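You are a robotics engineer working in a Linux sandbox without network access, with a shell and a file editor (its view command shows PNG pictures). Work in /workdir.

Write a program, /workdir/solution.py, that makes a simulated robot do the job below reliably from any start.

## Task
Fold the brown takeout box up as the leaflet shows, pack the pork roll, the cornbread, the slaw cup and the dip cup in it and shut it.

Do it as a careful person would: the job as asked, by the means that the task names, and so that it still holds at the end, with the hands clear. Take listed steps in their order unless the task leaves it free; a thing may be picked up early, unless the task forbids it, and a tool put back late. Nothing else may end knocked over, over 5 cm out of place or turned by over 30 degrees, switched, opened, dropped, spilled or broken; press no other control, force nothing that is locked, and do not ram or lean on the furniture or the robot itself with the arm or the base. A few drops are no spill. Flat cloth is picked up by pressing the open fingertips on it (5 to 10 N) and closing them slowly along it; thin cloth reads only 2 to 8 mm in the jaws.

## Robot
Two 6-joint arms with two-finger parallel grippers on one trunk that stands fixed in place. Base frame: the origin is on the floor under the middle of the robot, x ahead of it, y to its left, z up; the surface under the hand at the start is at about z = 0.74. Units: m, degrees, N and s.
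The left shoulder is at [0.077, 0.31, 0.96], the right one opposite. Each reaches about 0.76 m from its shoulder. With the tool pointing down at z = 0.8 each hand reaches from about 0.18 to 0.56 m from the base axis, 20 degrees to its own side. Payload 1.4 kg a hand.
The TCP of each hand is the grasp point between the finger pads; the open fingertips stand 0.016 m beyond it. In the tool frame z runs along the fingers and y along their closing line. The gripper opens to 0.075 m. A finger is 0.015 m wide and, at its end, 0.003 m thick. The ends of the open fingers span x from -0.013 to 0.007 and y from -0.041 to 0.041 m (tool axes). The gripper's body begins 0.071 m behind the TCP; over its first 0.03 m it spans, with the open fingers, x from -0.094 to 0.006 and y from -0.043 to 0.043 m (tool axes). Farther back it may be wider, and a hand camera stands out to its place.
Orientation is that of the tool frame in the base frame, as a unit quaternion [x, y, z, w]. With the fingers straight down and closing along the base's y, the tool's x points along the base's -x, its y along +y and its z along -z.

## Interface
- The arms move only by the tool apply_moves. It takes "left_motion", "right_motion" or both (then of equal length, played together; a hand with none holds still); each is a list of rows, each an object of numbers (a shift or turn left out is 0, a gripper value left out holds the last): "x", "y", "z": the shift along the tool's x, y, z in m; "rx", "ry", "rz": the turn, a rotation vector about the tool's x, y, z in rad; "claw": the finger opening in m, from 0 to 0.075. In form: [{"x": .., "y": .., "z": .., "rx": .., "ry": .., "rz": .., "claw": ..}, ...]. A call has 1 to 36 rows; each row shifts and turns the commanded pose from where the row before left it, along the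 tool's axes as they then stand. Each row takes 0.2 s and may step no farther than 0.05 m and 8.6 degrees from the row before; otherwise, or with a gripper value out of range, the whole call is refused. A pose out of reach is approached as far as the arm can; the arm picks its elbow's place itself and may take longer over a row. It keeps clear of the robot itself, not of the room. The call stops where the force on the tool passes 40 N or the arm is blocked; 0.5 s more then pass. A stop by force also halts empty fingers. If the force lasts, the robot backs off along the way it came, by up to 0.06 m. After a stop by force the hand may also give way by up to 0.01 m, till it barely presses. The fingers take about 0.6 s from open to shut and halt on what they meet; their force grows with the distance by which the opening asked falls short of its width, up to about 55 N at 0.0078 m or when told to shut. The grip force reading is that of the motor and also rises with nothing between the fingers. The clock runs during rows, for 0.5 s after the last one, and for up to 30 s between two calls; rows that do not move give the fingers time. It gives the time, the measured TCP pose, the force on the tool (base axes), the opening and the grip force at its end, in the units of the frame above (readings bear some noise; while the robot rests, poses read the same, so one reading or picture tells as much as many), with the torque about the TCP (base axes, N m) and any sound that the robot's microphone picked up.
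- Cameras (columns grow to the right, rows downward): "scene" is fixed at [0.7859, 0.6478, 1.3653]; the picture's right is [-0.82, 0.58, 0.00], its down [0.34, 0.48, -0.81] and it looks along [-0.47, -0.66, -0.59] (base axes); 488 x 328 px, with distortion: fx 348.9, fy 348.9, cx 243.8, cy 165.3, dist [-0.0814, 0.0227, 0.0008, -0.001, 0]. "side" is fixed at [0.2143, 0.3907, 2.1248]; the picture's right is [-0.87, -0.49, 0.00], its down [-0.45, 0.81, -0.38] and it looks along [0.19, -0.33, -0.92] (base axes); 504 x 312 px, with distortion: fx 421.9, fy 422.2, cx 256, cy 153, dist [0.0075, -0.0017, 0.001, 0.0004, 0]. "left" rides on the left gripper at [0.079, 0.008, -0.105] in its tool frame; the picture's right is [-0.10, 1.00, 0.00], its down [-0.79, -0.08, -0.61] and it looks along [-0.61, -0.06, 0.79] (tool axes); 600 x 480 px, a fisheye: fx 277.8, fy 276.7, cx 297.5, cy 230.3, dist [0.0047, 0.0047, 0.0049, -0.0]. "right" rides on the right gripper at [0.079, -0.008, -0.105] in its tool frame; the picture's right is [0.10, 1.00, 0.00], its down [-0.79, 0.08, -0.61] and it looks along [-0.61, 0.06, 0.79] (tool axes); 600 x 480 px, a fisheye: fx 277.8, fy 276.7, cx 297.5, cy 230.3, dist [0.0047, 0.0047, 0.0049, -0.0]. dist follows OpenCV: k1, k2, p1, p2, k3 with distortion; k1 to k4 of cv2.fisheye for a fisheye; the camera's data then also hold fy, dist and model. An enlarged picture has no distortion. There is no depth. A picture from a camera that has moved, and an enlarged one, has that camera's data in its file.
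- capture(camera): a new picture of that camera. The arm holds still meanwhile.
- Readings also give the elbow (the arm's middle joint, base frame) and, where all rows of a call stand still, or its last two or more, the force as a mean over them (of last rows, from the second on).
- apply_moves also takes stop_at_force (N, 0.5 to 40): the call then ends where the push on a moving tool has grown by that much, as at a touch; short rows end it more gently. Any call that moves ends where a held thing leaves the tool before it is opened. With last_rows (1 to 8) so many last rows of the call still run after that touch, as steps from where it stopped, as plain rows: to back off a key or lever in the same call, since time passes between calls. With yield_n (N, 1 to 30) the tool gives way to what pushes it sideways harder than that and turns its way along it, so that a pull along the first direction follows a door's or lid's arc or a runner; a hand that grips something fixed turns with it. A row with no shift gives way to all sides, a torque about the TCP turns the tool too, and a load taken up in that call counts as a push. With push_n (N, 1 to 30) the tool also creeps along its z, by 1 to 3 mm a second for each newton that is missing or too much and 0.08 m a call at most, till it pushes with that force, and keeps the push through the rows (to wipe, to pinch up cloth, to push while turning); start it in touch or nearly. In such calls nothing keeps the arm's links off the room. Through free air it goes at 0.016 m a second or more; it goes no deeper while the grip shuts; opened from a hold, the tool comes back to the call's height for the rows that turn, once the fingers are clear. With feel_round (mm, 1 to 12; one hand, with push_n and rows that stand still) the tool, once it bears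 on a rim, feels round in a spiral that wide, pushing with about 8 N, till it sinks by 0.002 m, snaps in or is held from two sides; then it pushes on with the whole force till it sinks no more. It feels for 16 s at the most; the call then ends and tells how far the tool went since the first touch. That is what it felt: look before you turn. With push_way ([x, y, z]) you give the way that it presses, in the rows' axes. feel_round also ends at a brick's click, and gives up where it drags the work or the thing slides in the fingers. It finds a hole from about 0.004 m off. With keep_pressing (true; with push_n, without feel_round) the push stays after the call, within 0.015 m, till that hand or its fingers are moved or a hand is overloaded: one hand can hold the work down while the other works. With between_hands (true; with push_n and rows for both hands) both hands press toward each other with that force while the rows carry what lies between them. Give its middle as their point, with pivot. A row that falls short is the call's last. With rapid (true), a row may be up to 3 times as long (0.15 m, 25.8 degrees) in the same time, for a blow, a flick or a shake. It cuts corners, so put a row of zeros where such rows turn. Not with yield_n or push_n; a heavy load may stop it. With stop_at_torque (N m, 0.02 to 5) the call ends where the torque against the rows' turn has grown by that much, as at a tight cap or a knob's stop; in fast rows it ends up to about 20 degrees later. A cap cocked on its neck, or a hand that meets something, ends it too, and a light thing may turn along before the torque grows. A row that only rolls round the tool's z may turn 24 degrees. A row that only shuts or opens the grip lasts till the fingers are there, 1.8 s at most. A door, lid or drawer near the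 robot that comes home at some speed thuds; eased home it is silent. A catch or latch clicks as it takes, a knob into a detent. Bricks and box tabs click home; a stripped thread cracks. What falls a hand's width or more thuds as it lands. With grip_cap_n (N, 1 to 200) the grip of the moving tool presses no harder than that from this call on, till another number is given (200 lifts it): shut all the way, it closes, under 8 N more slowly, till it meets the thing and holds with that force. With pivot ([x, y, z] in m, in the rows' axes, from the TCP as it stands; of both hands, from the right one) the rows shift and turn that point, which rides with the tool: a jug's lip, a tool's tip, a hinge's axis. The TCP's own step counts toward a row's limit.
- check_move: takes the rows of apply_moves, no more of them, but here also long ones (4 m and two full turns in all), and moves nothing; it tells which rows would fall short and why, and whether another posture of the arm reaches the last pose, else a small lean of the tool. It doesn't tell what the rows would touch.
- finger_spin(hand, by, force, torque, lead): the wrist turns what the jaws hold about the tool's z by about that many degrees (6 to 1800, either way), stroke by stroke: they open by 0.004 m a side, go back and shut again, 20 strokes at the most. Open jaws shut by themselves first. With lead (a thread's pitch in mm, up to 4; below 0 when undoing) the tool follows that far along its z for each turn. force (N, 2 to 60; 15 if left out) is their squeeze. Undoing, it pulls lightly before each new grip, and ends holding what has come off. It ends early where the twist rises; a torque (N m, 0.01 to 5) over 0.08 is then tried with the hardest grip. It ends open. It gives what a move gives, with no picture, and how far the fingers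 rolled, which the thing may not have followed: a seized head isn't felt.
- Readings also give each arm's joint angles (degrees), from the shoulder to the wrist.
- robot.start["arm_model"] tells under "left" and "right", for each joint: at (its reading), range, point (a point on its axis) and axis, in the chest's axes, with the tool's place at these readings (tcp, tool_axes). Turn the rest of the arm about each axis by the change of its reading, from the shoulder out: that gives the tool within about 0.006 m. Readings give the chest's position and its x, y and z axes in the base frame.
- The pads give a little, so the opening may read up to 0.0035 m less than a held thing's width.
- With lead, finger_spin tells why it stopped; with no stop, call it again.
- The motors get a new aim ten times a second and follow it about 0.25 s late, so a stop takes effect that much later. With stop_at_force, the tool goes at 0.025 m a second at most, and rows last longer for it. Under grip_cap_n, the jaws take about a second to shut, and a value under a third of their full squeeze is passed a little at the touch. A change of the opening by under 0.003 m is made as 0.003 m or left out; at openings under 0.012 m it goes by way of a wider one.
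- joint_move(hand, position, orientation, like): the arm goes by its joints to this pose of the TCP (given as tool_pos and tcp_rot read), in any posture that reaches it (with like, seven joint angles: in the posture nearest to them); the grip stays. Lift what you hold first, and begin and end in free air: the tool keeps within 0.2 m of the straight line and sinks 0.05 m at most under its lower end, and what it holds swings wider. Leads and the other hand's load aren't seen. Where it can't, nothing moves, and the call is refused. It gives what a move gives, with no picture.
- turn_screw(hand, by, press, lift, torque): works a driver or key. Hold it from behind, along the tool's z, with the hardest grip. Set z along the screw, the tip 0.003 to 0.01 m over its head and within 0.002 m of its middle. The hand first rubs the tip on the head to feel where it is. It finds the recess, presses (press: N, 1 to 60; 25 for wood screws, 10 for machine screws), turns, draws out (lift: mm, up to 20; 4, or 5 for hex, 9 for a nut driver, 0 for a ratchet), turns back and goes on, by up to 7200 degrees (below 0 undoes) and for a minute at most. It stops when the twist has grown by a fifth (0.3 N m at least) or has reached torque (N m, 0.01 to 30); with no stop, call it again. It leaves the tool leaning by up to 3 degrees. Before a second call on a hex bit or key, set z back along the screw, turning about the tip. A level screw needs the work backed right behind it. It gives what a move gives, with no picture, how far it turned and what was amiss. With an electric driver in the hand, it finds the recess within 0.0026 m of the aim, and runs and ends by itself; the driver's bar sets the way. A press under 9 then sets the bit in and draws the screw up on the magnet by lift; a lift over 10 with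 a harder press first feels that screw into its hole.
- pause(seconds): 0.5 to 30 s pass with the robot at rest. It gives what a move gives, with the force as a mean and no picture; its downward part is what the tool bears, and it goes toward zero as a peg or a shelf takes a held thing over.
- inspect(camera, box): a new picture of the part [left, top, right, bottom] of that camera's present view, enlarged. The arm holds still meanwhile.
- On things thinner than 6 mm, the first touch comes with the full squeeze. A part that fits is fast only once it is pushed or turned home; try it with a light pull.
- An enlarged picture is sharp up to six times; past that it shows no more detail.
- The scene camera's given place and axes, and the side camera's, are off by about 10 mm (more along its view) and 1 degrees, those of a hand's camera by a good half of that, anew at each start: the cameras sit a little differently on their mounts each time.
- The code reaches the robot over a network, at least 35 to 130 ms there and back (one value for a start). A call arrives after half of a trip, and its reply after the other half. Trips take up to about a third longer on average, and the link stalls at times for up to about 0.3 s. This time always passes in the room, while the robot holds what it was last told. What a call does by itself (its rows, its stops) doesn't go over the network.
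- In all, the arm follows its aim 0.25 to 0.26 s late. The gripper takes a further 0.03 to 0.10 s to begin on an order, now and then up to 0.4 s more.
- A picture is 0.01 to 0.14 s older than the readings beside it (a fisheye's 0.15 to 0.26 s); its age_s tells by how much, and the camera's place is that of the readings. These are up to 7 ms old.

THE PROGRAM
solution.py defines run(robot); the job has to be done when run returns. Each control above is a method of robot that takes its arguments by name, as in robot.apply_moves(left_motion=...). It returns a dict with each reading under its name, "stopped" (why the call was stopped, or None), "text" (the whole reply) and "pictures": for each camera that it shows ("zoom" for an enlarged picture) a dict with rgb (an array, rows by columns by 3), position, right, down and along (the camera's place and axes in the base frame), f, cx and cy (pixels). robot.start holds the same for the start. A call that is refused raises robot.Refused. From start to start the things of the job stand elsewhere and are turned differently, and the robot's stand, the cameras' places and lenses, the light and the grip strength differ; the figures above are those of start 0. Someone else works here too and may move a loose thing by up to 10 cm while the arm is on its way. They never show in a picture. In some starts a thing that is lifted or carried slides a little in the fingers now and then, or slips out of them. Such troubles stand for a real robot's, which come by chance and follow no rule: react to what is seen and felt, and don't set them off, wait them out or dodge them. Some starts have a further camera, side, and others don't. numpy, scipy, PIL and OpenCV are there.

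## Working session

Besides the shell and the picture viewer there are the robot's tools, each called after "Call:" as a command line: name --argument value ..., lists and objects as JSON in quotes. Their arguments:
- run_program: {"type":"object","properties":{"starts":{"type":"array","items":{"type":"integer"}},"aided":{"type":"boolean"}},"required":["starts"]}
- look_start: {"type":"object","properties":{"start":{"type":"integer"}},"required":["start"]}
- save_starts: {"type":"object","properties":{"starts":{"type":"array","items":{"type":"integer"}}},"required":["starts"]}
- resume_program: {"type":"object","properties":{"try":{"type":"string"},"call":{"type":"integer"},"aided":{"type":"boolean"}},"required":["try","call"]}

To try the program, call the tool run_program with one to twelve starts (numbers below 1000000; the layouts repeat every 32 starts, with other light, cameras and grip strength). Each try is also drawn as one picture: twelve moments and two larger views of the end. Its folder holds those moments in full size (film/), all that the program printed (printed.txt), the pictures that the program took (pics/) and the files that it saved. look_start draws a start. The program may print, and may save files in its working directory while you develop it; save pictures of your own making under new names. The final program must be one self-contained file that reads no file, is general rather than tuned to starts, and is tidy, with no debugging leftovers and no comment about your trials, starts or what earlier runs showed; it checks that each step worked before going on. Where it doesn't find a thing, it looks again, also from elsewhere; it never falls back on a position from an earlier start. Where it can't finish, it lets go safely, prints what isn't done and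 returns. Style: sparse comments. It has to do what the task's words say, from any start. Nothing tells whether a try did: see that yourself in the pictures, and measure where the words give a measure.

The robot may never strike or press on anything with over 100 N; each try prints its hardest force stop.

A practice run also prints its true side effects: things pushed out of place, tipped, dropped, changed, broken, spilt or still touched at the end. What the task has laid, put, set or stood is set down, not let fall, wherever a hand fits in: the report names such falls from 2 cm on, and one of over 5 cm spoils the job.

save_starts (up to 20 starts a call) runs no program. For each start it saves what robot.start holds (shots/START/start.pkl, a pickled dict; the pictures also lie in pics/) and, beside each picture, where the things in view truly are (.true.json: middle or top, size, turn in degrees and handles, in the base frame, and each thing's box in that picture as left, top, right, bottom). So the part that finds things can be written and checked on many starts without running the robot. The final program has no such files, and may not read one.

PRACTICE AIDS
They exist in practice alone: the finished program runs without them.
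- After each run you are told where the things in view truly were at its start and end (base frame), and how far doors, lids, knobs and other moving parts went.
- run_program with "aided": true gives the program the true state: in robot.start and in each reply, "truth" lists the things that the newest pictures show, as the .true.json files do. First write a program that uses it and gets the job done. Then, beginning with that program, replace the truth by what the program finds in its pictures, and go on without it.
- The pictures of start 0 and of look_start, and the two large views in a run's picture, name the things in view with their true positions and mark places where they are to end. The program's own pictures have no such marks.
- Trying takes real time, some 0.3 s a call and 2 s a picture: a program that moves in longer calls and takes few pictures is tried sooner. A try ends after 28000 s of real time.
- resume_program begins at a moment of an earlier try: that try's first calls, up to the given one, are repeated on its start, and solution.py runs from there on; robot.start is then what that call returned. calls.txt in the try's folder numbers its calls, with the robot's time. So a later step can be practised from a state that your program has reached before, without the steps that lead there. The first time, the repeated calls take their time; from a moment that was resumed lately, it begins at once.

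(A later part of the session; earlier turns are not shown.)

Call:
run_program --starts '[17,1,2,3,5,10,9,7,13,12]' --aided true

```text
start 17: the program ran to its end; ended at 919 s after 711 calls; force stops 0; side effects: none; picture: runs/088_start17/film.png
truly, at the start (base frame, m): brown takeout box middle [0.412, -0.213, 0.741], turned 175.0 degrees; pork roll middle [0.495, 0.037, 0.759], turned -2.0 degrees; brown takeout box inside top [0.412, -0.215, 0.743], turned 175.0 degrees; cornbread middle [0.349, 0.072, 0.757], turned 54.0 degrees; slaw cup middle [0.577, 0.185, 0.76], turned -172.0 degrees; dip cup middle [0.459, 0.211, 0.756], turned 15.0 degrees; brown takeout box right side middle [0.285, -0.203, 0.741], turned to 0.0 degrees (shut 90.0, open 0.0); brown takeout box right front ear middle [0.294, -0.086, 0.741], turned to -0.0 degrees (shut 90.0, open 0.0); brown takeout box front wall middle [0.422, -0.095, 0.741], turned to -0.0 degrees (shut 90.0, open 0.0); brown takeout box wall top middle [0.424, -0.066, 0.741], turned to -0.0 degrees (shut 90.0, open 0.0); brown takeout box right back ear middle [0.275, -0.32, 0.741], turned to 0.0 degrees (shut 90.0, open 0.0); brown takeout box inner wall middle [0.426, -0.036, 0.741], turned to -0.0 degrees (shut 90.0, open 0.0); brown takeout box back wall middle [0.403, -0.331, 0.741], turned to -0.0 degrees (shut 90.0, open 0.0); brown takeout box left side middle [0.54, -0.223, 0.741], turned to 0.0 degrees (shut 90.0, open 0.0); brown takeout box left front ear middle [0.549, -0.106, 0.741], turned to -0.0 degrees (shut 90.0, open 0.0); brown takeout box right lid wing middle [0.276, -0.438, 0.741], turned to 0.0 degrees (shut 90.0, open 0.0)
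truly, at the end (base frame, m): brown takeout box middle [0.379, -0.111, 0.741], turned 180.0 degrees; pork roll middle [0.509, 0.089, 0.759], turned -2.0 degrees; brown takeout box inside top [0.379, -0.112, 0.743], turned 180.0 degrees; cornbread middle [0.347, 0.117, 0.757], turned 54.0 degrees; slaw cup middle [0.577, 0.185, 0.76], turned -172.0 degrees; dip cup middle [0.459, 0.211, 0.756], turned 15.0 degrees; brown takeout box inner wall middle [0.38, 0.034, 0.782], turned to 65.9 degrees (shut 90.0, open 0.0); brown takeout box wall top middle [0.38, 0.036, 0.755], turned to 22.0 degrees (shut 90.0, open 0.0); brown takeout box right front ear middle [0.306, -0.017, 0.769], turned to 80.0 degrees (shut 90.0, open 0.0); brown takeout box front wall middle [0.38, 0.007, 0.747], turned to 12.3 degrees (shut 90.0, open 0.0); brown takeout box right back ear middle [0.305, -0.202, 0.769], turned to 82.0 degrees (shut 90.0, open 0.0); brown takeout box left front ear middle [0.454, -0.016, 0.769], turned to 77.4 degrees (shut 90.0, open 0.0); brown takeout box back wall middle [0.378, -0.229, 0.742], turned to 0.0 degrees (shut 90.0, open 0.0); brown takeout box left back ear middle [0.452, -0.202, 0.769], turned to 84.6 degrees (shut 90.0, open 0.0); brown takeout box lid middle [0.378, -0.342, 0.742], turned to -0.1 degrees (shut 90.0, open 0.0); brown takeout box right side middle [0.276, -0.11, 0.768], turned to 87.2 degrees (shut 90.0, open 0.0)
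truly, parts that move: brown takeout box right side turns from 90 (shut) to 0 (open) degrees: 0 at the start, 0 to 149.4 on the way, 87.2 at the end; brown takeout box right front ear turns from 90 (shut) to 0 (open) degrees: -0 at the start, -38.1 to 143.3 on the way, 80 at the end; brown takeout box front wall turns from 90 (shut) to 0 (open) degrees: -0 at the start, -0.2 to 92.7 on the way, 12.3 at the end; brown takeout box wall top turns from 90 (shut) to 0 (open) degrees: -0 at the start, -0.1 to 71.5 on the way, 22 at the end; brown takeout box right back ear turns from 90 (shut) to 0 (open) degrees: 0 at the start, -38.1 to 147.5 on the way, 82 at the end; brown takeout box inner wall turns from 90 (shut) to 0 (open) degrees: -0 at the start, -1.5 to 111.7 on the way, 65.9 at the end; brown takeout box back wall turns from 90 (shut) to 0 (open) degrees: -0 at the start, -1.2 to 0.6 on the way, 0 at the end; brown takeout box left side turns from 90 (shut) to 0 (open) degrees: 0 at the start, 0 to 146.7 on the way, 87.5 at the end
Trouble at the step "top": the left arm was held up (stopped in row 1 (left hand): the arm was blocked (hand on something outside); the commanded pose is now the measured one)
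Stopped: the step "top" does not succeed. Not done: top, pack, far wing, near wing, flap, back, shut.

start 1: the program ran to its end; ended at 1025 s after 803 calls; force stops 1, the hardest at 41 N; side effects: none; picture: runs/088_start1/film.png
truly, at the start (base frame, m): brown takeout box middle [0.262, -0.167, 0.741], turned 126.0 degrees; pork roll middle [0.524, 0.201, 0.759], turned -135.0 degrees; brown takeout box inside top [0.26, -0.168, 0.743], turned 126.0 degrees; cornbread middle [0.621, 0.167, 0.757], turned 176.0 degrees; slaw cup middle [0.65, 0.019, 0.76], turned 56.0 degrees; dip cup middle [0.468, 0.079, 0.756], turned 50.0 degrees; brown takeout box right side middle [0.186, -0.064, 0.741], turned to 0.0 degrees (shut 90.0, open 0.0); brown takeout box right front ear middle [0.281, 0.005, 0.741], turned to -0.0 degrees (shut 90.0, open 0.0); brown takeout box front wall middle [0.357, -0.097, 0.741], turned to -0.0 degrees (shut 90.0, open 0.0); brown takeout box wall top middle [0.381, -0.08, 0.741], turned to -0.0 degrees (shut 90.0, open 0.0); brown takeout box inner wall middle [0.405, -0.062, 0.741], turned to -0.0 degrees (shut 90.0, open 0.0); brown takeout box back wall middle [0.166, -0.237, 0.741], turned to -0.0 degrees (shut 90.0, open 0.0); brown takeout box left side middle [0.337, -0.271, 0.741], turned to 0.0 degrees (shut 90.0, open 0.0); brown takeout box left front ear middle [0.432, -0.201, 0.741], turned to -0.0 degrees (shut 90.0, open 0.0); brown takeout box left back ear middle [0.243, -0.34, 0.741], turned to 0.0 degrees (shut 90.0, open 0.0); brown takeout box lid middle [0.075, -0.304, 0.741], turned to 0.0 degrees (shut 90.0, open 0.0)
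truly, at the end (base frame, m): brown takeout box middle [0.36, -0.016, 0.741], turned 136.0 degrees; pork roll middle [0.524, 0.201, 0.759], turned -135.0 degrees; brown takeout box inside top [0.359, -0.017, 0.743], turned 136.0 degrees; cornbread middle [0.621, 0.167, 0.757], turned 176.0 degrees; slaw cup middle [0.65, 0.019, 0.76], turned 56.0 degrees; dip cup middle [0.562, 0.316, 0.756], turned 81.0 degrees; brown takeout box left lid wing middle [0.279, -0.266, 0.742], turned to 0.2 degrees (shut 90.0, open 0.0); brown takeout box left back ear middle [0.349, -0.132, 0.77], turned to 85.5 degrees (shut 90.0, open 0.0); brown takeout box right front ear middle [0.371, 0.101, 0.77], turned to 84.8 degrees (shut 90.0, open 0.0); brown takeout box lid middle [0.198, -0.181, 0.742], turned to -0.1 degrees (shut 90.0, open 0.0); brown takeout box back wall middle [0.277, -0.1, 0.742], turned to 0.0 degrees (shut 90.0, open 0.0); brown takeout box inner wall middle [0.429, 0.054, 0.798], turned to 55.9 degrees (shut 90.0, open 0.0); brown takeout box right side middle [0.286, 0.056, 0.768], turned to 86.8 degrees (shut 90.0, open 0.0); brown takeout box left side middle [0.433, -0.088, 0.768], turned to 86.6 degrees (shut 90.0, open 0.0); brown takeout box wall top middle [0.447, 0.072, 0.786], turned to 54.0 degrees (shut 90.0, open 0.0); leaflet middle [0.54, -0.373, 0.873], turned -131.0 degrees
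truly, parts that move: brown takeout box right side turns from 90 (shut) to 0 (open) degrees: 0 at the start, 0 to 151 on the way, 86.8 at the end; brown takeout box right front ear turns from 90 (shut) to 0 (open) degrees: -0 at the start, -44 to 148.1 on the way, 84.8 at the end; brown takeout box front wall turns from 90 (shut) to 0 (open) degrees: -0 at the start, -3.4 to 92.8 on the way, 51.5 at the end; brown takeout box wall top turns from 90 (shut) to 0 (open) degrees: -0 at the start, -0 to 96.9 on the way, 54 at the end; brown takeout box inner wall turns from 90 (shut) to 0 (open) degrees: -0 at the start, -1.1 to 101.5 on the way, 55.9 at the end; brown takeout box back wall turns from 90 (shut) to 0 (open) degrees: -0 at the start, -2 to 0.8 on the way, 0 at the end; brown takeout box left side turns from 90 (shut) to 0 (open) degrees: 0 at the start, 0 to 150.9 on the way, 86.6 at the end; brown takeout box left front ear turns from 90 (shut) to 0 (open) degrees: -0 at the start, -42.8 to 140.4 on the way, 84.6 at the end
Trouble at the step "far front ear": the far front ear panel is stuck
Trouble at the step "top": the left arm was held up (stopped in row 2 (left hand): the arm was blocked (hand on something outside); the commanded pose is now the measured one)
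Trouble at the step "top": the left arm was held up (stopped in row 2 (left hand): the force on the tool passed its limit at 41 N (the readings are from after the stop); the commanded pose is now the measured one)
Stopped: the step "top" does not succeed. Not done: top, pack, far wing, near wing, flap, back, shut.

start 2: the program ran to its end; ended at 970 s after 721 calls; force stops 0; side effects: none; picture: runs/088_start2/film.png
truly, at the start (base frame, m): brown takeout box middle [0.401, -0.172, 0.741], turned 170.0 degrees; pork roll middle [0.318, 0.206, 0.759], turned -44.0 degrees; brown takeout box inside top [0.4, -0.173, 0.743], turned 170.0 degrees; cornbread middle [0.296, 0.055, 0.757], turned -118.0 degrees; slaw cup middle [0.565, 0.136, 0.76], turned 70.0 degrees; dip cup middle [0.423, 0.18, 0.756], turned 178.0 degrees; brown takeout box right side middle [0.274, -0.15, 0.741], turned to 0.0 degrees (shut 90.0, open 0.0); brown takeout box right front ear middle [0.294, -0.034, 0.741], turned to -0.0 degrees (shut 90.0, open 0.0); brown takeout box front wall middle [0.421, -0.055, 0.741], turned to -0.0 degrees (shut 90.0, open 0.0); brown takeout box right back ear middle [0.254, -0.266, 0.741], turned to 0.0 degrees (shut 90.0, open 0.0); brown takeout box wall top middle [0.426, -0.026, 0.741], turned to -0.0 degrees (shut 90.0, open 0.0); brown takeout box inner wall middle [0.431, 0.003, 0.741], turned to -0.0 degrees (shut 90.0, open 0.0); brown takeout box back wall middle [0.381, -0.288, 0.741], turned to -0.0 degrees (shut 90.0, open 0.0); brown takeout box left side middle [0.527, -0.193, 0.741], turned to 0.0 degrees (shut 90.0, open 0.0); brown takeout box left front ear middle [0.547, -0.077, 0.741], turned to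 -0.0 degrees (shut 90.0, open 0.0); brown takeout box right lid wing middle [0.245, -0.383, 0.741], turned to 0.0 degrees (shut 90.0, open 0.0)
truly, at the end (base frame, m): brown takeout box middle [0.41, -0.1, 0.741], turned 179.0 degrees; pork roll middle [0.318, 0.206, 0.759], turned -44.0 degrees; brown takeout box inside top [0.41, -0.102, 0.743], turned 179.0 degrees; cornbread middle [0.29, 0.099, 0.757], turned -117.0 degrees; slaw cup middle [0.565, 0.136, 0.76], turned 70.0 degrees; dip cup middle [0.423, 0.18, 0.756], turned 178.0 degrees; brown takeout box inner wall middle [0.412, 0.038, 0.783], turned to 70.9 degrees (shut 90.0, open 0.0); brown takeout box wall top middle [0.412, 0.046, 0.757], turned to 26.8 degrees (shut 90.0, open 0.0); brown takeout box right front ear middle [0.335, -0.007, 0.771], turned to 81.3 degrees (shut 90.0, open 0.0); brown takeout box front wall middle [0.412, 0.017, 0.748], turned to 14.4 degrees (shut 90.0, open 0.0); brown takeout box right back ear middle [0.334, -0.189, 0.771], turned to 86.6 degrees (shut 90.0, open 0.0); brown takeout box left front ear middle [0.486, -0.008, 0.771], turned to 80.6 degrees (shut 90.0, open 0.0); brown takeout box back wall middle [0.409, -0.218, 0.742], turned to 0.0 degrees (shut 90.0, open 0.0); brown takeout box right lid wing middle [0.29, -0.334, 0.742], turned to 0.1 degrees (shut 90.0, open 0.0); brown takeout box lid middle [0.408, -0.331, 0.742], turned to -0.1 degrees (shut 90.0, open 0.0); brown takeout box right side middle [0.306, -0.099, 0.768], turned to 83.3 degrees (shut 90.0, open 0.0)
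truly, parts that move: brown takeout box right side turns from 90 (shut) to 0 (open) degrees: 0 at the start, 0 to 147.3 on the way, 83.3 at the end; brown takeout box right front ear turns from 90 (shut) to 0 (open) degrees: -0 at the start, -28.6 to 150.6 on the way, 81.3 at the end; brown takeout box front wall turns from 90 (shut) to 0 (open) degrees: -0 at the start, -0.1 to 91.4 on the way, 14.4 at the end; brown takeout box right back ear turns from 90 (shut) to 0 (open) degrees: 0 at the start, -28.6 to 155.4 on the way, 86.6 at the end; brown takeout box wall top turns from 90 (shut) to 0 (open) degrees: -0 at the start, -0 to 61.9 on the way, 26.8 at the end; brown takeout box inner wall turns from 90 (shut) to 0 (open) degrees: -0 at the start, -1.4 to 120.4 on the way, 70.9 at the end; brown takeout box back wall turns from 90 (shut) to 0 (open) degrees: -0 at the start, -0.3 to 7.5 on the way, 0 at the end; brown takeout box left side turns from 90 (shut) to 0 (open) degrees: 0 at the start, 0 to 149.9 on the way, 84.8 at the end
Trouble at the step "top": the left arm was held up (out of reach)
Stopped: the step "top" does not succeed. Not done: top, pack, far wing, near wing, flap, back, shut.

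start 3: the program ran to its end; ended at 769 s after 575 calls; force stops 0; side effects: none; picture: runs/088_start3/film.png
truly, at the start (base frame, m): brown takeout box middle [0.316, -0.149, 0.741], turned 138.0 degrees; pork roll middle [0.512, 0.174, 0.759], turned -158.0 degrees; brown takeout box inside top [0.315, -0.15, 0.743], turned 138.0 degrees; cornbread middle [0.569, 0.091, 0.757], turned -64.0 degrees; slaw cup middle [0.705, 0.152, 0.76], turned -165.0 degrees; dip cup middle [0.59, -0.09, 0.756], turned -138.0 degrees; brown takeout box front wall middle [0.395, -0.061, 0.741], turned to -0.0 degrees (shut 90.0, open 0.0); brown takeout box right side middle [0.221, -0.063, 0.741], turned to 0.0 degrees (shut 90.0, open 0.0); brown takeout box wall top middle [0.415, -0.039, 0.741], turned to -0.0 degrees (shut 90.0, open 0.0); brown takeout box right front ear middle [0.3, 0.025, 0.741], turned to -0.0 degrees (shut 90.0, open 0.0); brown takeout box inner wall middle [0.435, -0.017, 0.741], turned to -0.0 degrees (shut 90.0, open 0.0); brown takeout box back wall middle [0.236, -0.236, 0.741], turned to -0.0 degrees (shut 90.0, open 0.0); brown takeout box left side middle [0.411, -0.234, 0.741], turned to 0.0 degrees (shut 90.0, open 0.0); brown takeout box left front ear middle [0.49, -0.147, 0.741], turned to -0.0 degrees (shut 90.0, open 0.0); brown takeout box right back ear middle [0.142, -0.15, 0.741], turned to 0.0 degrees (shut 90.0, open 0.0); brown takeout box left back ear middle [0.332, -0.322, 0.741], turned to 0.0 degrees (shut 90.0, open 0.0)
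truly, at the end (base frame, m): brown takeout box middle [0.464, -0.187, 0.742], turned 128.0 degrees; pork roll middle [0.512, 0.174, 0.759], turned -158.0 degrees; brown takeout box inside top [0.463, -0.189, 0.743], turned 128.0 degrees; cornbread middle [0.569, 0.091, 0.757], turned -64.0 degrees; slaw cup middle [0.705, 0.152, 0.76], turned -165.0 degrees; dip cup middle [0.61, 0.271, 0.756], turned -108.0 degrees; brown takeout box left lid wing middle [0.352, -0.425, 0.742], turned to 0.1 degrees (shut 90.0, open 0.0); brown takeout box right front ear middle [0.489, -0.069, 0.773], turned to 81.4 degrees (shut 90.0, open 0.0); brown takeout box lid middle [0.282, -0.33, 0.741], turned to 0.0 degrees (shut 90.0, open 0.0); brown takeout box left back ear middle [0.44, -0.304, 0.772], turned to 84.4 degrees (shut 90.0, open 0.0); brown takeout box back wall middle [0.371, -0.26, 0.741], turned to -0.0 degrees (shut 90.0, open 0.0); brown takeout box right side middle [0.398, -0.103, 0.768], turned to 78.1 degrees (shut 90.0, open 0.0); brown takeout box lid flap middle [0.196, -0.397, 0.742], turned to 0.0 degrees (shut 90.0, open 0.0); brown takeout box inner wall middle [0.604, -0.078, 0.742], turned to 0.1 degrees (shut 90.0, open 0.0); brown takeout box wall top middle [0.581, -0.096, 0.742], turned to -0.0 degrees (shut 90.0, open 0.0); brown takeout box front wall middle [0.557, -0.115, 0.742], turned to 0.0 degrees (shut 90.0, open 0.0)
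truly, parts that move: brown takeout box front wall turns from 90 (shut) to 0 (open) degrees: -0 at the start, -0.2 to 0.4 on the way, 0 at the end; brown takeout box right side turns from 90 (shut) to 0 (open) degrees: 0 at the start, 0 to 147.9 on the way, 78.1 at the end; brown takeout box wall top turns from 90 (shut) to 0 (open) degrees: -0 at the start, -0.2 to -0 on the way, -0 at the end; brown takeout box right front ear turns from 90 (shut) to 0 (open) degrees: -0 at the start, -31 to 145.5 on the way, 81.4 at the end; brown takeout box inner wall turns from 90 (shut) to 0 (open) degrees: -0 at the start, -0 to 0.2 on the way, 0.1 at the end; brown takeout box back wall turns from 90 (shut) to 0 (open) degrees: -0 at the start, -0.5 to 0.1 on the way, -0 at the end; brown takeout box left side turns from 90 (shut) to 0 (open) degrees: 0 at the start, 0 to 147.8 on the way, 80.9 at the end; brown takeout box left front ear turns from 90 (shut) to 0 (open) degrees: -0 at the start, -31.6 to 146.9 on the way, 81.9 at the end
Trouble at the step "near": the near panel stays flat
Stopped: the step "near" does not succeed. Not done: near, far, top, pack, far wing, near wing, flap, back, shut.

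start 5: the program ran to its end; ended at 892 s after 692 calls; force stops 0; side effects: none; picture: runs/088_start5/film.png
truly, at the start (base frame, m): brown takeout box middle [0.412, -0.205, 0.741], turned 143.0 degrees; pork roll middle [0.384, 0.271, 0.759], turned 57.0 degrees; brown takeout box inside top [0.411, -0.207, 0.743], turned 143.0 degrees; cornbread middle [0.324, 0.106, 0.757], turned -144.0 degrees; slaw cup middle [0.645, 0.132, 0.76], turned 96.0 degrees; dip cup middle [0.46, 0.072, 0.756], turned 153.0 degrees; brown takeout box right side middle [0.31, -0.127, 0.741], turned to 0.0 degrees (shut 90.0, open 0.0); brown takeout box right front ear middle [0.382, -0.034, 0.741], turned to -0.0 degrees (shut 90.0, open 0.0); brown takeout box right back ear middle [0.239, -0.221, 0.741], turned to 0.0 degrees (shut 90.0, open 0.0); brown takeout box front wall middle [0.484, -0.111, 0.741], turned to -0.0 degrees (shut 90.0, open 0.0); brown takeout box back wall middle [0.34, -0.299, 0.741], turned to -0.0 degrees (shut 90.0, open 0.0); brown takeout box wall top middle [0.502, -0.088, 0.741], turned to -0.0 degrees (shut 90.0, open 0.0); brown takeout box inner wall middle [0.52, -0.064, 0.741], turned to -0.0 degrees (shut 90.0, open 0.0); brown takeout box right lid wing middle [0.176, -0.32, 0.741], turned to 0.0 degrees (shut 90.0, open 0.0); brown takeout box left side middle [0.514, -0.283, 0.741], turned to 0.0 degrees (shut 90.0, open 0.0); brown takeout box lid middle [0.271, -0.389, 0.741], turned to -0.0 degrees (shut 90.0, open 0.0)
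truly, at the end (base frame, m): brown takeout box middle [0.407, -0.097, 0.741], turned -178.0 degrees; pork roll middle [0.384, 0.271, 0.759], turned 57.0 degrees; brown takeout box inside top [0.407, -0.099, 0.743], turned -178.0 degrees; cornbread middle [0.324, 0.106, 0.757], turned -144.0 degrees; slaw cup middle [0.645, 0.132, 0.76], turned 96.0 degrees; dip cup middle [0.49, 0.114, 0.756], turned 153.0 degrees; brown takeout box right back ear middle [0.333, -0.193, 0.772], turned to 81.4 degrees (shut 90.0, open 0.0); brown takeout box inner wall middle [0.401, 0.038, 0.781], turned to 74.6 degrees (shut 90.0, open 0.0); brown takeout box wall top middle [0.401, 0.049, 0.756], turned to 31.5 degrees (shut 90.0, open 0.0); brown takeout box right front ear middle [0.326, -0.008, 0.772], turned to 82.5 degrees (shut 90.0, open 0.0); brown takeout box back wall middle [0.411, -0.215, 0.742], turned to 0.0 degrees (shut 90.0, open 0.0); brown takeout box front wall middle [0.402, 0.021, 0.748], turned to 13.4 degrees (shut 90.0, open 0.0); brown takeout box right lid wing middle [0.299, -0.336, 0.742], turned to 0.2 degrees (shut 90.0, open 0.0); brown takeout box lid middle [0.416, -0.328, 0.742], turned to -0.0 degrees (shut 90.0, open 0.0); brown takeout box right side middle [0.301, -0.101, 0.768], turned to 80.9 degrees (shut 90.0, open 0.0); brown takeout box left back ear middle [0.488, -0.187, 0.773], turned to 79.9 degrees (shut 90.0, open 0.0)
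truly, parts that move: brown takeout box right side turns from 90 (shut) to 0 (open) degrees: 0 at the start, 0 to 147.2 on the way, 80.9 at the end; brown takeout box right front ear turns from 90 (shut) to 0 (open) degrees: -0 at the start, -28.4 to 147.6 on the way, 82.5 at the end; brown takeout box right back ear turns from 90 (shut) to 0 (open) degrees: 0 at the start, -28.3 to 147.3 on the way, 81.4 at the end; brown takeout box front wall turns from 90 (shut) to 0 (open) degrees: -0 at the start, -0.1 to 93.5 on the way, 13.4 at the end; brown takeout box back wall turns from 90 (shut) to 0 (open) degrees: -0 at the start, -1.1 to 8.7 on the way, 0 at the end; brown takeout box wall top turns from 90 (shut) to 0 (open) degrees: -0 at the start, -0 to 56.6 on the way, 31.5 at the end; brown takeout box inner wall turns from 90 (shut) to 0 (open) degrees: -0 at the start, -1.3 to 127.2 on the way, 74.6 at the end; brown takeout box right lid wing turns from 90 (shut) to 0 (open) degrees: 0 at the start, 0 to 0.3 on the way, 0.2 at the end
Stopped: the step "top" does not succeed. Not done: top, pack, far wing, near wing, flap, back, shut.

start 10: the program ran to its end; ended at 641 s after 479 calls; force stops 0; side effects: none; picture: runs/088_start10/film.png
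truly, at the start (base frame, m): brown takeout box middle [0.312, -0.218, 0.741], turned 149.0 degrees; pork roll middle [0.624, 0.074, 0.759], turned -140.0 degrees; brown takeout box inside top [0.311, -0.22, 0.743], turned 149.0 degrees; cornbread middle [0.643, -0.043, 0.757], turned -152.0 degrees; slaw cup middle [0.523, -0.024, 0.76], turned 13.0 degrees; dip cup middle [0.43, 0.037, 0.756], turned -69.0 degrees; brown takeout box right front ear middle [0.262, -0.052, 0.741], turned to -0.0 degrees (shut 90.0, open 0.0); brown takeout box back wall middle [0.251, -0.32, 0.741], turned to -0.0 degrees (shut 90.0, open 0.0); brown takeout box left side middle [0.422, -0.284, 0.741], turned to 0.0 degrees (shut 90.0, open 0.0); brown takeout box inner wall middle [0.402, -0.066, 0.741], turned to -0.0 degrees (shut 90.0, open 0.0); brown takeout box front wall middle [0.372, -0.117, 0.741], turned to -0.0 degrees (shut 90.0, open 0.0); brown takeout box right side middle [0.201, -0.153, 0.741], turned to 0.0 degrees (shut 90.0, open 0.0); brown takeout box wall top middle [0.387, -0.091, 0.741], turned to -0.0 degrees (shut 90.0, open 0.0); brown takeout box left back ear middle [0.362, -0.385, 0.741], turned to 0.0 degrees (shut 90.0, open 0.0); brown takeout box left front ear middle [0.482, -0.183, 0.741], turned to -0.0 degrees (shut 90.0, open 0.0); brown takeout box right back ear middle [0.142, -0.254, 0.741], turned to 0.0 degrees (shut 90.0, open 0.0)
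truly, at the end (base frame, m): brown takeout box middle [0.361, -0.102, 0.741], turned 114.0 degrees; pork roll middle [0.639, 0.107, 0.759], turned -140.0 degrees; brown takeout box inside top [0.359, -0.103, 0.743], turned 114.0 degrees; cornbread middle [0.3, -0.458, 0.757], turned 118.0 degrees; slaw cup middle [0.614, 0.281, 0.76], turned 45.0 degrees; dip cup middle [0.496, 0.146, 0.756], turned -57.0 degrees; brown takeout box left back ear middle [0.308, -0.216, 0.776], turned to 78.0 degrees (shut 90.0, open 0.0); brown takeout box left side middle [0.405, -0.204, 0.767], turned to 70.6 degrees (shut 90.0, open 0.0); brown takeout box left lid wing middle [0.193, -0.304, 0.742], turned to 0.1 degrees (shut 90.0, open 0.0); brown takeout box right front ear middle [0.415, 0.007, 0.773], turned to 79.9 degrees (shut 90.0, open 0.0); brown takeout box right side middle [0.318, -0.005, 0.768], turned to 79.1 degrees (shut 90.0, open 0.0); leaflet middle [0.586, -0.347, 0.873], turned -133.0 degrees; brown takeout box left front ear middle [0.472, -0.144, 0.776], turned to 95.5 degrees (shut 90.0, open 0.0); brown takeout box back wall middle [0.253, -0.15, 0.741], turned to 0.0 degrees (shut 90.0, open 0.0); brown takeout box right back ear middle [0.208, -0.041, 0.765], turned to -22.6 degrees (shut 90.0, open 0.0); brown takeout box lid middle [0.149, -0.195, 0.741], turned to -0.0 degrees (shut 90.0, open 0.0)
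truly, parts that move: brown takeout box right front ear turns from 90 (shut) to 0 (open) degrees: -0 at the start, -47.8 to 142.8 on the way, 79.9 at the end; brown takeout box back wall turns from 90 (shut) to 0 (open) degrees: -0 at the start, -0 to 0.3 on the way, 0 at the end; brown takeout box left side turns from 90 (shut) to 0 (open) degrees: 0 at the start, 0 to 146.9 on the way, 70.6 at the end; brown takeout box inner wall turns from 90 (shut) to 0 (open) degrees: -0 at the start, -0 to 1.6 on the way, 1.1 at the end; brown takeout box front wall turns from 90 (shut) to 0 (open) degrees: -0 at the start, -9.9 to 0.3 on the way, 0.1 at the end; brown takeout box right side turns from 90 (shut) to 0 (open) degrees: 0 at the start, 0 to 152.2 on the way, 79.1 at the end; brown takeout box wall top turns from 90 (shut) to 0 (open) degrees: -0 at the start, -0 to 6.2 on the way, 1 at the end; brown takeout box left back ear turns from 90 (shut) to 0 (open) degrees: 0 at the start, -27.9 to 140.6 on the way, 78 at the end
Trouble at the step "far front ear": the far front ear panel is stuck
Trouble at the step "near back ear": there is no room for the pork roll
Trouble at the step "near back ear": there is no room for the pork roll
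Trouble at the step "near back ear": there is no room for the pork roll
Trouble at the step "near back ear": there is no room for the pork roll
Stopped: the step "near back ear" does not succeed. Not done: near back ear, top, pack, far wing, near wing, flap, back, shut.

start 9: the program ran to its end; ended at 641 s after 505 calls; force stops 0; side effects: none; picture: runs/088_start9/film.png
truly, at the start (base frame, m): brown takeout box middle [0.449, 0.086, 0.741], turned -177.0 degrees; pork roll middle [0.354, 0.489, 0.759], turned -103.0 degrees; brown takeout box inside top [0.449, 0.084, 0.743], turned -177.0 degrees; cornbread middle [0.329, 0.351, 0.757], turned -164.0 degrees; slaw cup middle [0.585, 0.473, 0.76], turned -68.0 degrees; dip cup middle [0.425, 0.362, 0.756], turned 15.0 degrees; brown takeout box right back ear middle [0.328, -0.038, 0.741], turned to 0.0 degrees (shut 90.0, open 0.0); brown takeout box right side middle [0.321, 0.079, 0.741], turned to 0.0 degrees (shut 90.0, open 0.0); brown takeout box right lid wing middle [0.344, -0.155, 0.741], turned to 0.0 degrees (shut 90.0, open 0.0); brown takeout box back wall middle [0.455, -0.032, 0.741], turned to -0.0 degrees (shut 90.0, open 0.0); brown takeout box right front ear middle [0.315, 0.196, 0.741], turned to -0.0 degrees (shut 90.0, open 0.0); brown takeout box lid middle [0.462, -0.145, 0.741], turned to 0.0 degrees (shut 90.0, open 0.0); brown takeout box inner wall middle [0.44, 0.263, 0.741], turned to -0.0 degrees (shut 90.0, open 0.0); brown takeout box wall top middle [0.441, 0.234, 0.741], turned to -0.0 degrees (shut 90.0, open 0.0); brown takeout box front wall middle [0.443, 0.204, 0.741], turned to -0.0 degrees (shut 90.0, open 0.0); brown takeout box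 left back ear middle [0.583, -0.025, 0.741], turned to 0.0 degrees (shut 90.0, open 0.0)
truly, at the end (base frame, m): brown takeout box middle [0.396, 0.019, 0.742], turned 179.0 degrees; pork roll middle [0.354, 0.489, 0.759], turned -103.0 degrees; brown takeout box inside top [0.396, 0.017, 0.743], turned 179.0 degrees; cornbread middle [0.329, 0.351, 0.757], turned -164.0 degrees; slaw cup middle [0.585, 0.473, 0.76], turned -68.0 degrees; dip cup middle [0.425, 0.362, 0.756], turned 15.0 degrees; brown takeout box inner wall middle [0.398, 0.196, 0.742], turned to 0.0 degrees (shut 90.0, open 0.0); brown takeout box right front ear middle [0.285, 0.136, 0.767], turned to -16.6 degrees (shut 90.0, open 0.0); brown takeout box wall top middle [0.398, 0.167, 0.742], turned to -0.0 degrees (shut 90.0, open 0.0); brown takeout box front wall middle [0.397, 0.137, 0.742], turned to 0.0 degrees (shut 90.0, open 0.0); brown takeout box lid middle [0.392, -0.213, 0.741], turned to 0.0 degrees (shut 90.0, open 0.0); brown takeout box back wall middle [0.394, -0.1, 0.742], turned to -0.0 degrees (shut 90.0, open 0.0); brown takeout box left lid wing middle [0.51, -0.218, 0.742], turned to 0.1 degrees (shut 90.0, open 0.0); brown takeout box right back ear middle [0.282, -0.096, 0.767], turned to -16.6 degrees (shut 90.0, open 0.0); brown takeout box left back ear middle [0.522, -0.101, 0.742], turned to 0.4 degrees (shut 90.0, open 0.0); brown takeout box right lid wing middle [0.275, -0.215, 0.742], turned to 0.0 degrees (shut 90.0, open 0.0)
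truly, parts that move: brown takeout box right back ear turns from 90 (shut) to 0 (open) degrees: 0 at the start, -37 to 0.3 on the way, -16.6 at the end; brown takeout box right side turns from 90 (shut) to 0 (open) degrees: 0 at the start, 0 to 149.5 on the way, 84.9 at the end; brown takeout box right lid wing turns from 90 (shut) to 0 (open) degrees: 0 at the start, 0 to 0.1 on the way, 0 at the end; brown takeout box back wall turns from 90 (shut) to 0 (open) degrees: -0 at the start, -0 to 0.3 on the way, -0 at the end; brown takeout box right front ear turns from 90 (shut) to 0 (open) degrees: -0 at the start, -37.1 to 0.3 on the way, -16.6 at the end; brown takeout box lid turns from 90 (shut) to 0 (open) degrees: 0 at the start, -0.2 to 0 on the way, 0 at the end; brown takeout box inner wall turns from 90 (shut) to 0 (open) degrees: -0 at the start, -0 to -0 on the way, 0 at the end; brown takeout box wall top turns from 90 (shut) to 0 (open) degrees: -0 at the start, -0 to -0 on the way, -0 at the end
Trouble at the step "near": the near panel stays flat
Trouble at the step "far": the left arm was held up (stopped in row 13 (left hand): the arm was blocked (hand on something outside); the commanded pose is now the measured one)
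Trouble at the step "far": the left arm was held up (stopped in row 13 (left hand): the arm was blocked (hand on something outside); the commanded pose is now the measured one)
Trouble at the step "far": the left arm was held up (stopped in row 13 (left hand): the arm was blocked (hand on something outside); the commanded pose is now the measured one)
Stopped: the step "far" does not succeed. Not done: far, far front ear, near front ear, far back ear, near back ear, top, pack, far wing, near wing, flap, back, shut.

start 7: the program ran to its end; ended at 1344 s after 1058 calls; force stops 0; side effects: none; picture: runs/088_start7/film.png
truly, at the start (base frame, m): brown takeout box middle [0.324, -0.173, 0.741], turned 143.0 degrees; pork roll middle [0.688, -0.054, 0.759], turned -154.0 degrees; brown takeout box inside top [0.323, -0.175, 0.743], turned 143.0 degrees; cornbread middle [0.564, 0.089, 0.757], turned 116.0 degrees; slaw cup middle [0.557, -0.166, 0.76], turned 140.0 degrees; dip cup middle [0.543, -0.003, 0.756], turned 26.0 degrees; brown takeout box back wall middle [0.253, -0.268, 0.741], turned to -0.0 degrees (shut 90.0, open 0.0); brown takeout box left side middle [0.427, -0.25, 0.741], turned to 0.0 degrees (shut 90.0, open 0.0); brown takeout box left back ear middle [0.356, -0.344, 0.741], turned to 0.0 degrees (shut 90.0, open 0.0); brown takeout box right side middle [0.221, -0.097, 0.741], turned to 0.0 degrees (shut 90.0, open 0.0); brown takeout box right back ear middle [0.151, -0.191, 0.741], turned to 0.0 degrees (shut 90.0, open 0.0); brown takeout box front wall middle [0.395, -0.079, 0.741], turned to -0.0 degrees (shut 90.0, open 0.0); brown takeout box lid middle [0.186, -0.359, 0.741], turned to 0.0 degrees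 (shut 90.0, open 0.0); brown takeout box left front ear middle [0.497, -0.156, 0.741], turned to -0.0 degrees (shut 90.0, open 0.0); brown takeout box wall top middle [0.413, -0.055, 0.741], turned to -0.0 degrees (shut 90.0, open 0.0); brown takeout box left lid wing middle [0.278, -0.432, 0.741], turned to 0.0 degrees (shut 90.0, open 0.0)
truly, at the end (base frame, m): brown takeout box middle [0.318, -0.116, 0.742], turned 141.0 degrees; pork roll middle [0.688, -0.054, 0.759], turned -154.0 degrees; brown takeout box inside top [0.317, -0.118, 0.743], turned 141.0 degrees; cornbread middle [0.564, 0.089, 0.757], turned 116.0 degrees; slaw cup middle [0.585, 0.25, 0.76], turned 170.0 degrees; dip cup middle [0.466, 0.131, 0.756], turned 40.0 degrees; brown takeout box left lid wing middle [0.264, -0.373, 0.742], turned to 0.1 degrees (shut 90.0, open 0.0); brown takeout box right front ear middle [0.319, 0.003, 0.77], turned to 79.3 degrees (shut 90.0, open 0.0); brown takeout box left back ear middle [0.319, -0.236, 0.771], turned to 79.5 degrees (shut 90.0, open 0.0); brown takeout box lid middle [0.174, -0.297, 0.741], turned to 0.0 degrees (shut 90.0, open 0.0); brown takeout box back wall middle [0.245, -0.209, 0.741], turned to 0.0 degrees (shut 90.0, open 0.0); brown takeout box inner wall middle [0.429, 0.022, 0.742], turned to -0.5 degrees (shut 90.0, open 0.0); brown takeout box wall top middle [0.411, 0.0, 0.742], turned to 0.6 degrees (shut 90.0, open 0.0); brown takeout box front wall middle [0.392, -0.024, 0.742], turned to -0.0 degrees (shut 90.0, open 0.0); brown takeout box lid flap middle [0.106, -0.382, 0.741], turned to 0.0 degrees (shut 90.0, open 0.0); brown takeout box right side middle [0.238, -0.052, 0.768], turned to 86.7 degrees (shut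 90.0, open 0.0)
truly, parts that move: brown takeout box back wall turns from 90 (shut) to 0 (open) degrees: -0 at the start, -0.3 to 0.1 on the way, 0 at the end; brown takeout box left side turns from 90 (shut) to 0 (open) degrees: 0 at the start, 0 to 148.8 on the way, 84.3 at the end; brown takeout box left back ear turns from 90 (shut) to 0 (open) degrees: 0 at the start, -34.1 to 144.2 on the way, 79.5 at the end; brown takeout box right side turns from 90 (shut) to 0 (open) degrees: 0 at the start, 0 to 148.3 on the way, 86.7 at the end; brown takeout box right back ear turns from 90 (shut) to 0 (open) degrees: 0 at the start, -33 to 147.8 on the way, 82.5 at the end; brown takeout box front wall turns from 90 (shut) to 0 (open) degrees: -0 at the start, -0.2 to 0.4 on the way, -0 at the end; brown takeout box lid turns from 90 (shut) to 0 (open) degrees: 0 at the start, -0.1 to 0 on the way, 0 at the end; brown takeout box left front ear turns from 90 (shut) to 0 (open) degrees: -0 at the start, -34.2 to 145.7 on the way, 80.6 at the end
Trouble at the step "far": something is in the way of the left hand
Trouble at the step "far": the far panel stays flat
Trouble at the step "top": the top panel stays flat
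Trouble at the step "top": the top panel stays flat
Trouble at the step "top": the top panel stays flat
Stopped: the step "top" does not succeed. Not done: top, pack, far wing, near wing, flap, back, shut.

start 13: the program ran to its end; ended at 842 s after 665 calls; force stops 0; side effects: none; picture: runs/088_start13/film.png
truly, at the start (base frame, m): brown takeout box middle [0.377, -0.191, 0.741], turned 163.0 degrees; pork roll middle [0.382, 0.208, 0.759], turned -75.0 degrees; brown takeout box inside top [0.376, -0.193, 0.743], turned 163.0 degrees; cornbread middle [0.304, 0.086, 0.757], turned -40.0 degrees; slaw cup middle [0.593, 0.108, 0.76], turned -60.0 degrees; dip cup middle [0.645, 0.248, 0.756], turned 37.0 degrees; brown takeout box right side middle [0.254, -0.153, 0.741], turned to 0.0 degrees (shut 90.0, open 0.0); brown takeout box right front ear middle [0.289, -0.041, 0.741], turned to -0.0 degrees (shut 90.0, open 0.0); brown takeout box front wall middle [0.412, -0.078, 0.741], turned to -0.0 degrees (shut 90.0, open 0.0); brown takeout box wall top middle [0.421, -0.05, 0.741], turned to -0.0 degrees (shut 90.0, open 0.0); brown takeout box inner wall middle [0.429, -0.022, 0.741], turned to -0.0 degrees (shut 90.0, open 0.0); brown takeout box right back ear middle [0.22, -0.266, 0.741], turned to 0.0 degrees (shut 90.0, open 0.0); brown takeout box back wall middle [0.342, -0.304, 0.741], turned to -0.0 degrees (shut 90.0, open 0.0); brown takeout box left side middle [0.499, -0.229, 0.741], turned to 0.0 degrees (shut 90.0, open 0.0); brown takeout box left front ear middle [0.534, -0.117, 0.741], turned to -0.0 degrees (shut 90.0, open 0.0); brown takeout box left back ear middle [0.464, -0.342, 0.741], turned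 to 0.0 degrees (shut 90.0, open 0.0)
truly, at the end (base frame, m): brown takeout box middle [0.415, -0.073, 0.741], turned -180.0 degrees; pork roll middle [0.382, 0.208, 0.759], turned -75.0 degrees; brown takeout box inside top [0.415, -0.075, 0.743], turned -180.0 degrees; cornbread middle [0.297, 0.12, 0.757], turned -41.0 degrees; slaw cup middle [0.593, 0.108, 0.76], turned -60.0 degrees; dip cup middle [0.645, 0.248, 0.756], turned 37.0 degrees; brown takeout box inner wall middle [0.415, 0.065, 0.783], turned to 47.1 degrees (shut 90.0, open 0.0); brown takeout box right front ear middle [0.34, 0.019, 0.771], turned to 83.0 degrees (shut 90.0, open 0.0); brown takeout box wall top middle [0.415, 0.072, 0.756], turned to 50.3 degrees (shut 90.0, open 0.0); brown takeout box front wall middle [0.415, 0.045, 0.747], turned to 12.2 degrees (shut 90.0, open 0.0); brown takeout box left front ear middle [0.49, 0.025, 0.769], turned to 71.1 degrees (shut 90.0, open 0.0); brown takeout box right side middle [0.311, -0.073, 0.768], turned to 84.5 degrees (shut 90.0, open 0.0); brown takeout box right back ear middle [0.34, -0.166, 0.771], turned to 80.1 degrees (shut 90.0, open 0.0); brown takeout box right lid wing middle [0.298, -0.308, 0.742], turned to 0.1 degrees (shut 90.0, open 0.0); brown takeout box left side middle [0.518, -0.073, 0.768], turned to 88.2 degrees (shut 90.0, open 0.0); brown takeout box lid middle [0.416, -0.304, 0.742], turned to -0.0 degrees (shut 90.0, open 0.0)
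truly, parts that move: brown takeout box right side turns from 90 (shut) to 0 (open) degrees: 0 at the start, 0 to 147.4 on the way, 84.5 at the end; brown takeout box right front ear turns from 90 (shut) to 0 (open) degrees: -0 at the start, -29.3 to 150.2 on the way, 83 at the end; brown takeout box front wall turns from 90 (shut) to 0 (open) degrees: -0 at the start, -0.2 to 92.6 on the way, 12.2 at the end; brown takeout box wall top turns from 90 (shut) to 0 (open) degrees: -0 at the start, -0 to 98.6 on the way, 50.3 at the end; brown takeout box inner wall turns from 90 (shut) to 0 (open) degrees: -0 at the start, -1.4 to 73.5 on the way, 47.1 at the end; brown takeout box right back ear turns from 90 (shut) to 0 (open) degrees: 0 at the start, -29.2 to 147.2 on the way, 80.1 at the end; brown takeout box back wall turns from 90 (shut) to 0 (open) degrees: -0 at the start, -0.3 to 0.8 on the way, 0 at the end; brown takeout box left side turns from 90 (shut) to 0 (open) degrees: 0 at the start, 0 to 154.6 on the way, 88.2 at the end
Trouble at the step "near": the left arm was held up (out of reach)
Stopped: the step "top" does not succeed. Not done: top, pack, far wing, near wing, flap, back, shut.

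start 12: the program ran to its end; ended at 899 s after 690 calls; force stops 0; side effects: none; picture: runs/088_start12/film.png
truly, at the start (base frame, m): brown takeout box middle [0.282, -0.106, 0.741], turned 141.0 degrees; pork roll middle [0.557, 0.206, 0.759], turned 175.0 degrees; brown takeout box inside top [0.281, -0.108, 0.743], turned 141.0 degrees; cornbread middle [0.578, 0.048, 0.757], turned 26.0 degrees; slaw cup middle [0.7, 0.055, 0.76], turned -96.0 degrees; dip cup middle [0.404, 0.147, 0.756], turned -171.0 degrees; brown takeout box inner wall middle [0.395, 0.031, 0.741], turned to -0.0 degrees (shut 90.0, open 0.0); brown takeout box right front ear middle [0.258, 0.066, 0.741], turned to -0.0 degrees (shut 90.0, open 0.0); brown takeout box wall top middle [0.376, 0.008, 0.741], turned to -0.0 degrees (shut 90.0, open 0.0); brown takeout box front wall middle [0.357, -0.015, 0.741], turned to -0.0 degrees (shut 90.0, open 0.0); brown takeout box right side middle [0.183, -0.025, 0.741], turned to 0.0 degrees (shut 90.0, open 0.0); brown takeout box back wall middle [0.207, -0.198, 0.741], turned to -0.0 degrees (shut 90.0, open 0.0); brown takeout box left side middle [0.381, -0.187, 0.741], turned to 0.0 degrees (shut 90.0, open 0.0); brown takeout box right back ear middle [0.109, -0.116, 0.741], turned to 0.0 degrees (shut 90.0, open 0.0); brown takeout box left back ear middle [0.307, -0.278, 0.741], turned to 0.0 degrees (shut 90.0, open 0.0); brown takeout box left front ear middle [0.456, -0.096, 0.741], turned to -0.0 degrees (shut 90.0, open 0.0)
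truly, at the end (base frame, m): brown takeout box middle [0.382, -0.025, 0.742], turned 122.0 degrees; pork roll middle [0.595, 0.182, 0.759], turned 130.0 degrees; brown takeout box inside top [0.381, -0.026, 0.743], turned 122.0 degrees; cornbread middle [0.579, 0.305, 0.757], turned 23.0 degrees; slaw cup middle [0.7, 0.055, 0.76], turned -96.0 degrees; dip cup middle [0.685, 0.263, 0.756], turned -140.0 degrees; brown takeout box right front ear middle [0.415, 0.136, 0.767], turned to -28.7 degrees (shut 90.0, open 0.0); brown takeout box left back ear middle [0.341, -0.18, 0.767], turned to -10.2 degrees (shut 90.0, open 0.0); brown takeout box right side middle [0.326, 0.063, 0.768], turned to 84.5 degrees (shut 90.0, open 0.0); brown takeout box wall top middle [0.507, 0.054, 0.742], turned to 1.1 degrees (shut 90.0, open 0.0); brown takeout box front wall middle [0.482, 0.038, 0.742], turned to -0.0 degrees (shut 90.0, open 0.0); brown takeout box left side middle [0.438, -0.113, 0.768], turned to 84.9 degrees (shut 90.0, open 0.0); brown takeout box inner wall middle [0.532, 0.07, 0.743], turned to 1.2 degrees (shut 90.0, open 0.0); brown takeout box back wall middle [0.282, -0.088, 0.742], turned to 0.0 degrees (shut 90.0, open 0.0); brown takeout box left lid wing middle [0.247, -0.25, 0.742], turned to 0.2 degrees (shut 90.0, open 0.0); brown takeout box lid middle [0.187, -0.149, 0.741], turned to -0.0 degrees (shut 90.0, open 0.0)
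truly, parts that move: brown takeout box inner wall turns from 90 (shut) to 0 (open) degrees: -0 at the start, -0 to 1.9 on the way, 1.2 at the end; brown takeout box right front ear turns from 90 (shut) to 0 (open) degrees: -0 at the start, -61.6 to -0 on the way, -28.7 at the end; brown takeout box wall top turns from 90 (shut) to 0 (open) degrees: -0 at the start, -0 to 6.3 on the way, 1.1 at the end; brown takeout box front wall turns from 90 (shut) to 0 (open) degrees: -0 at the start, -10.5 to 0.8 on the way, -0 at the end; brown takeout box right side turns from 90 (shut) to 0 (open) degrees: 0 at the start, 0 to 157.2 on the way, 84.5 at the end; brown takeout box back wall turns from 90 (shut) to 0 (open) degrees: -0 at the start, -0.3 to 3 on the way, 0 at the end; brown takeout box left side turns from 90 (shut) to 0 (open) degrees: 0 at the start, 0 to 146.4 on the way, 84.9 at the end; brown takeout box right back ear turns from 90 (shut) to 0 (open) degrees: 0 at the start, -65.5 to 0.3 on the way, -30.3 at the end
Trouble at the step "far front ear": the far front ear panel is stuck
Trouble at the step "far front ear": the far front ear panel is stuck
Trouble at the step "far front ear": the right arm was held up (stopped in row 2 (right hand): the arm was blocked (hand on something outside); the commanded pose is now the measured one)
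Stopped: the step "far front ear" does not succeed. Not done: far front ear, near front ear, far back ear, near back ear, top, pack, far wing, near wing, flap, back, shut.
```

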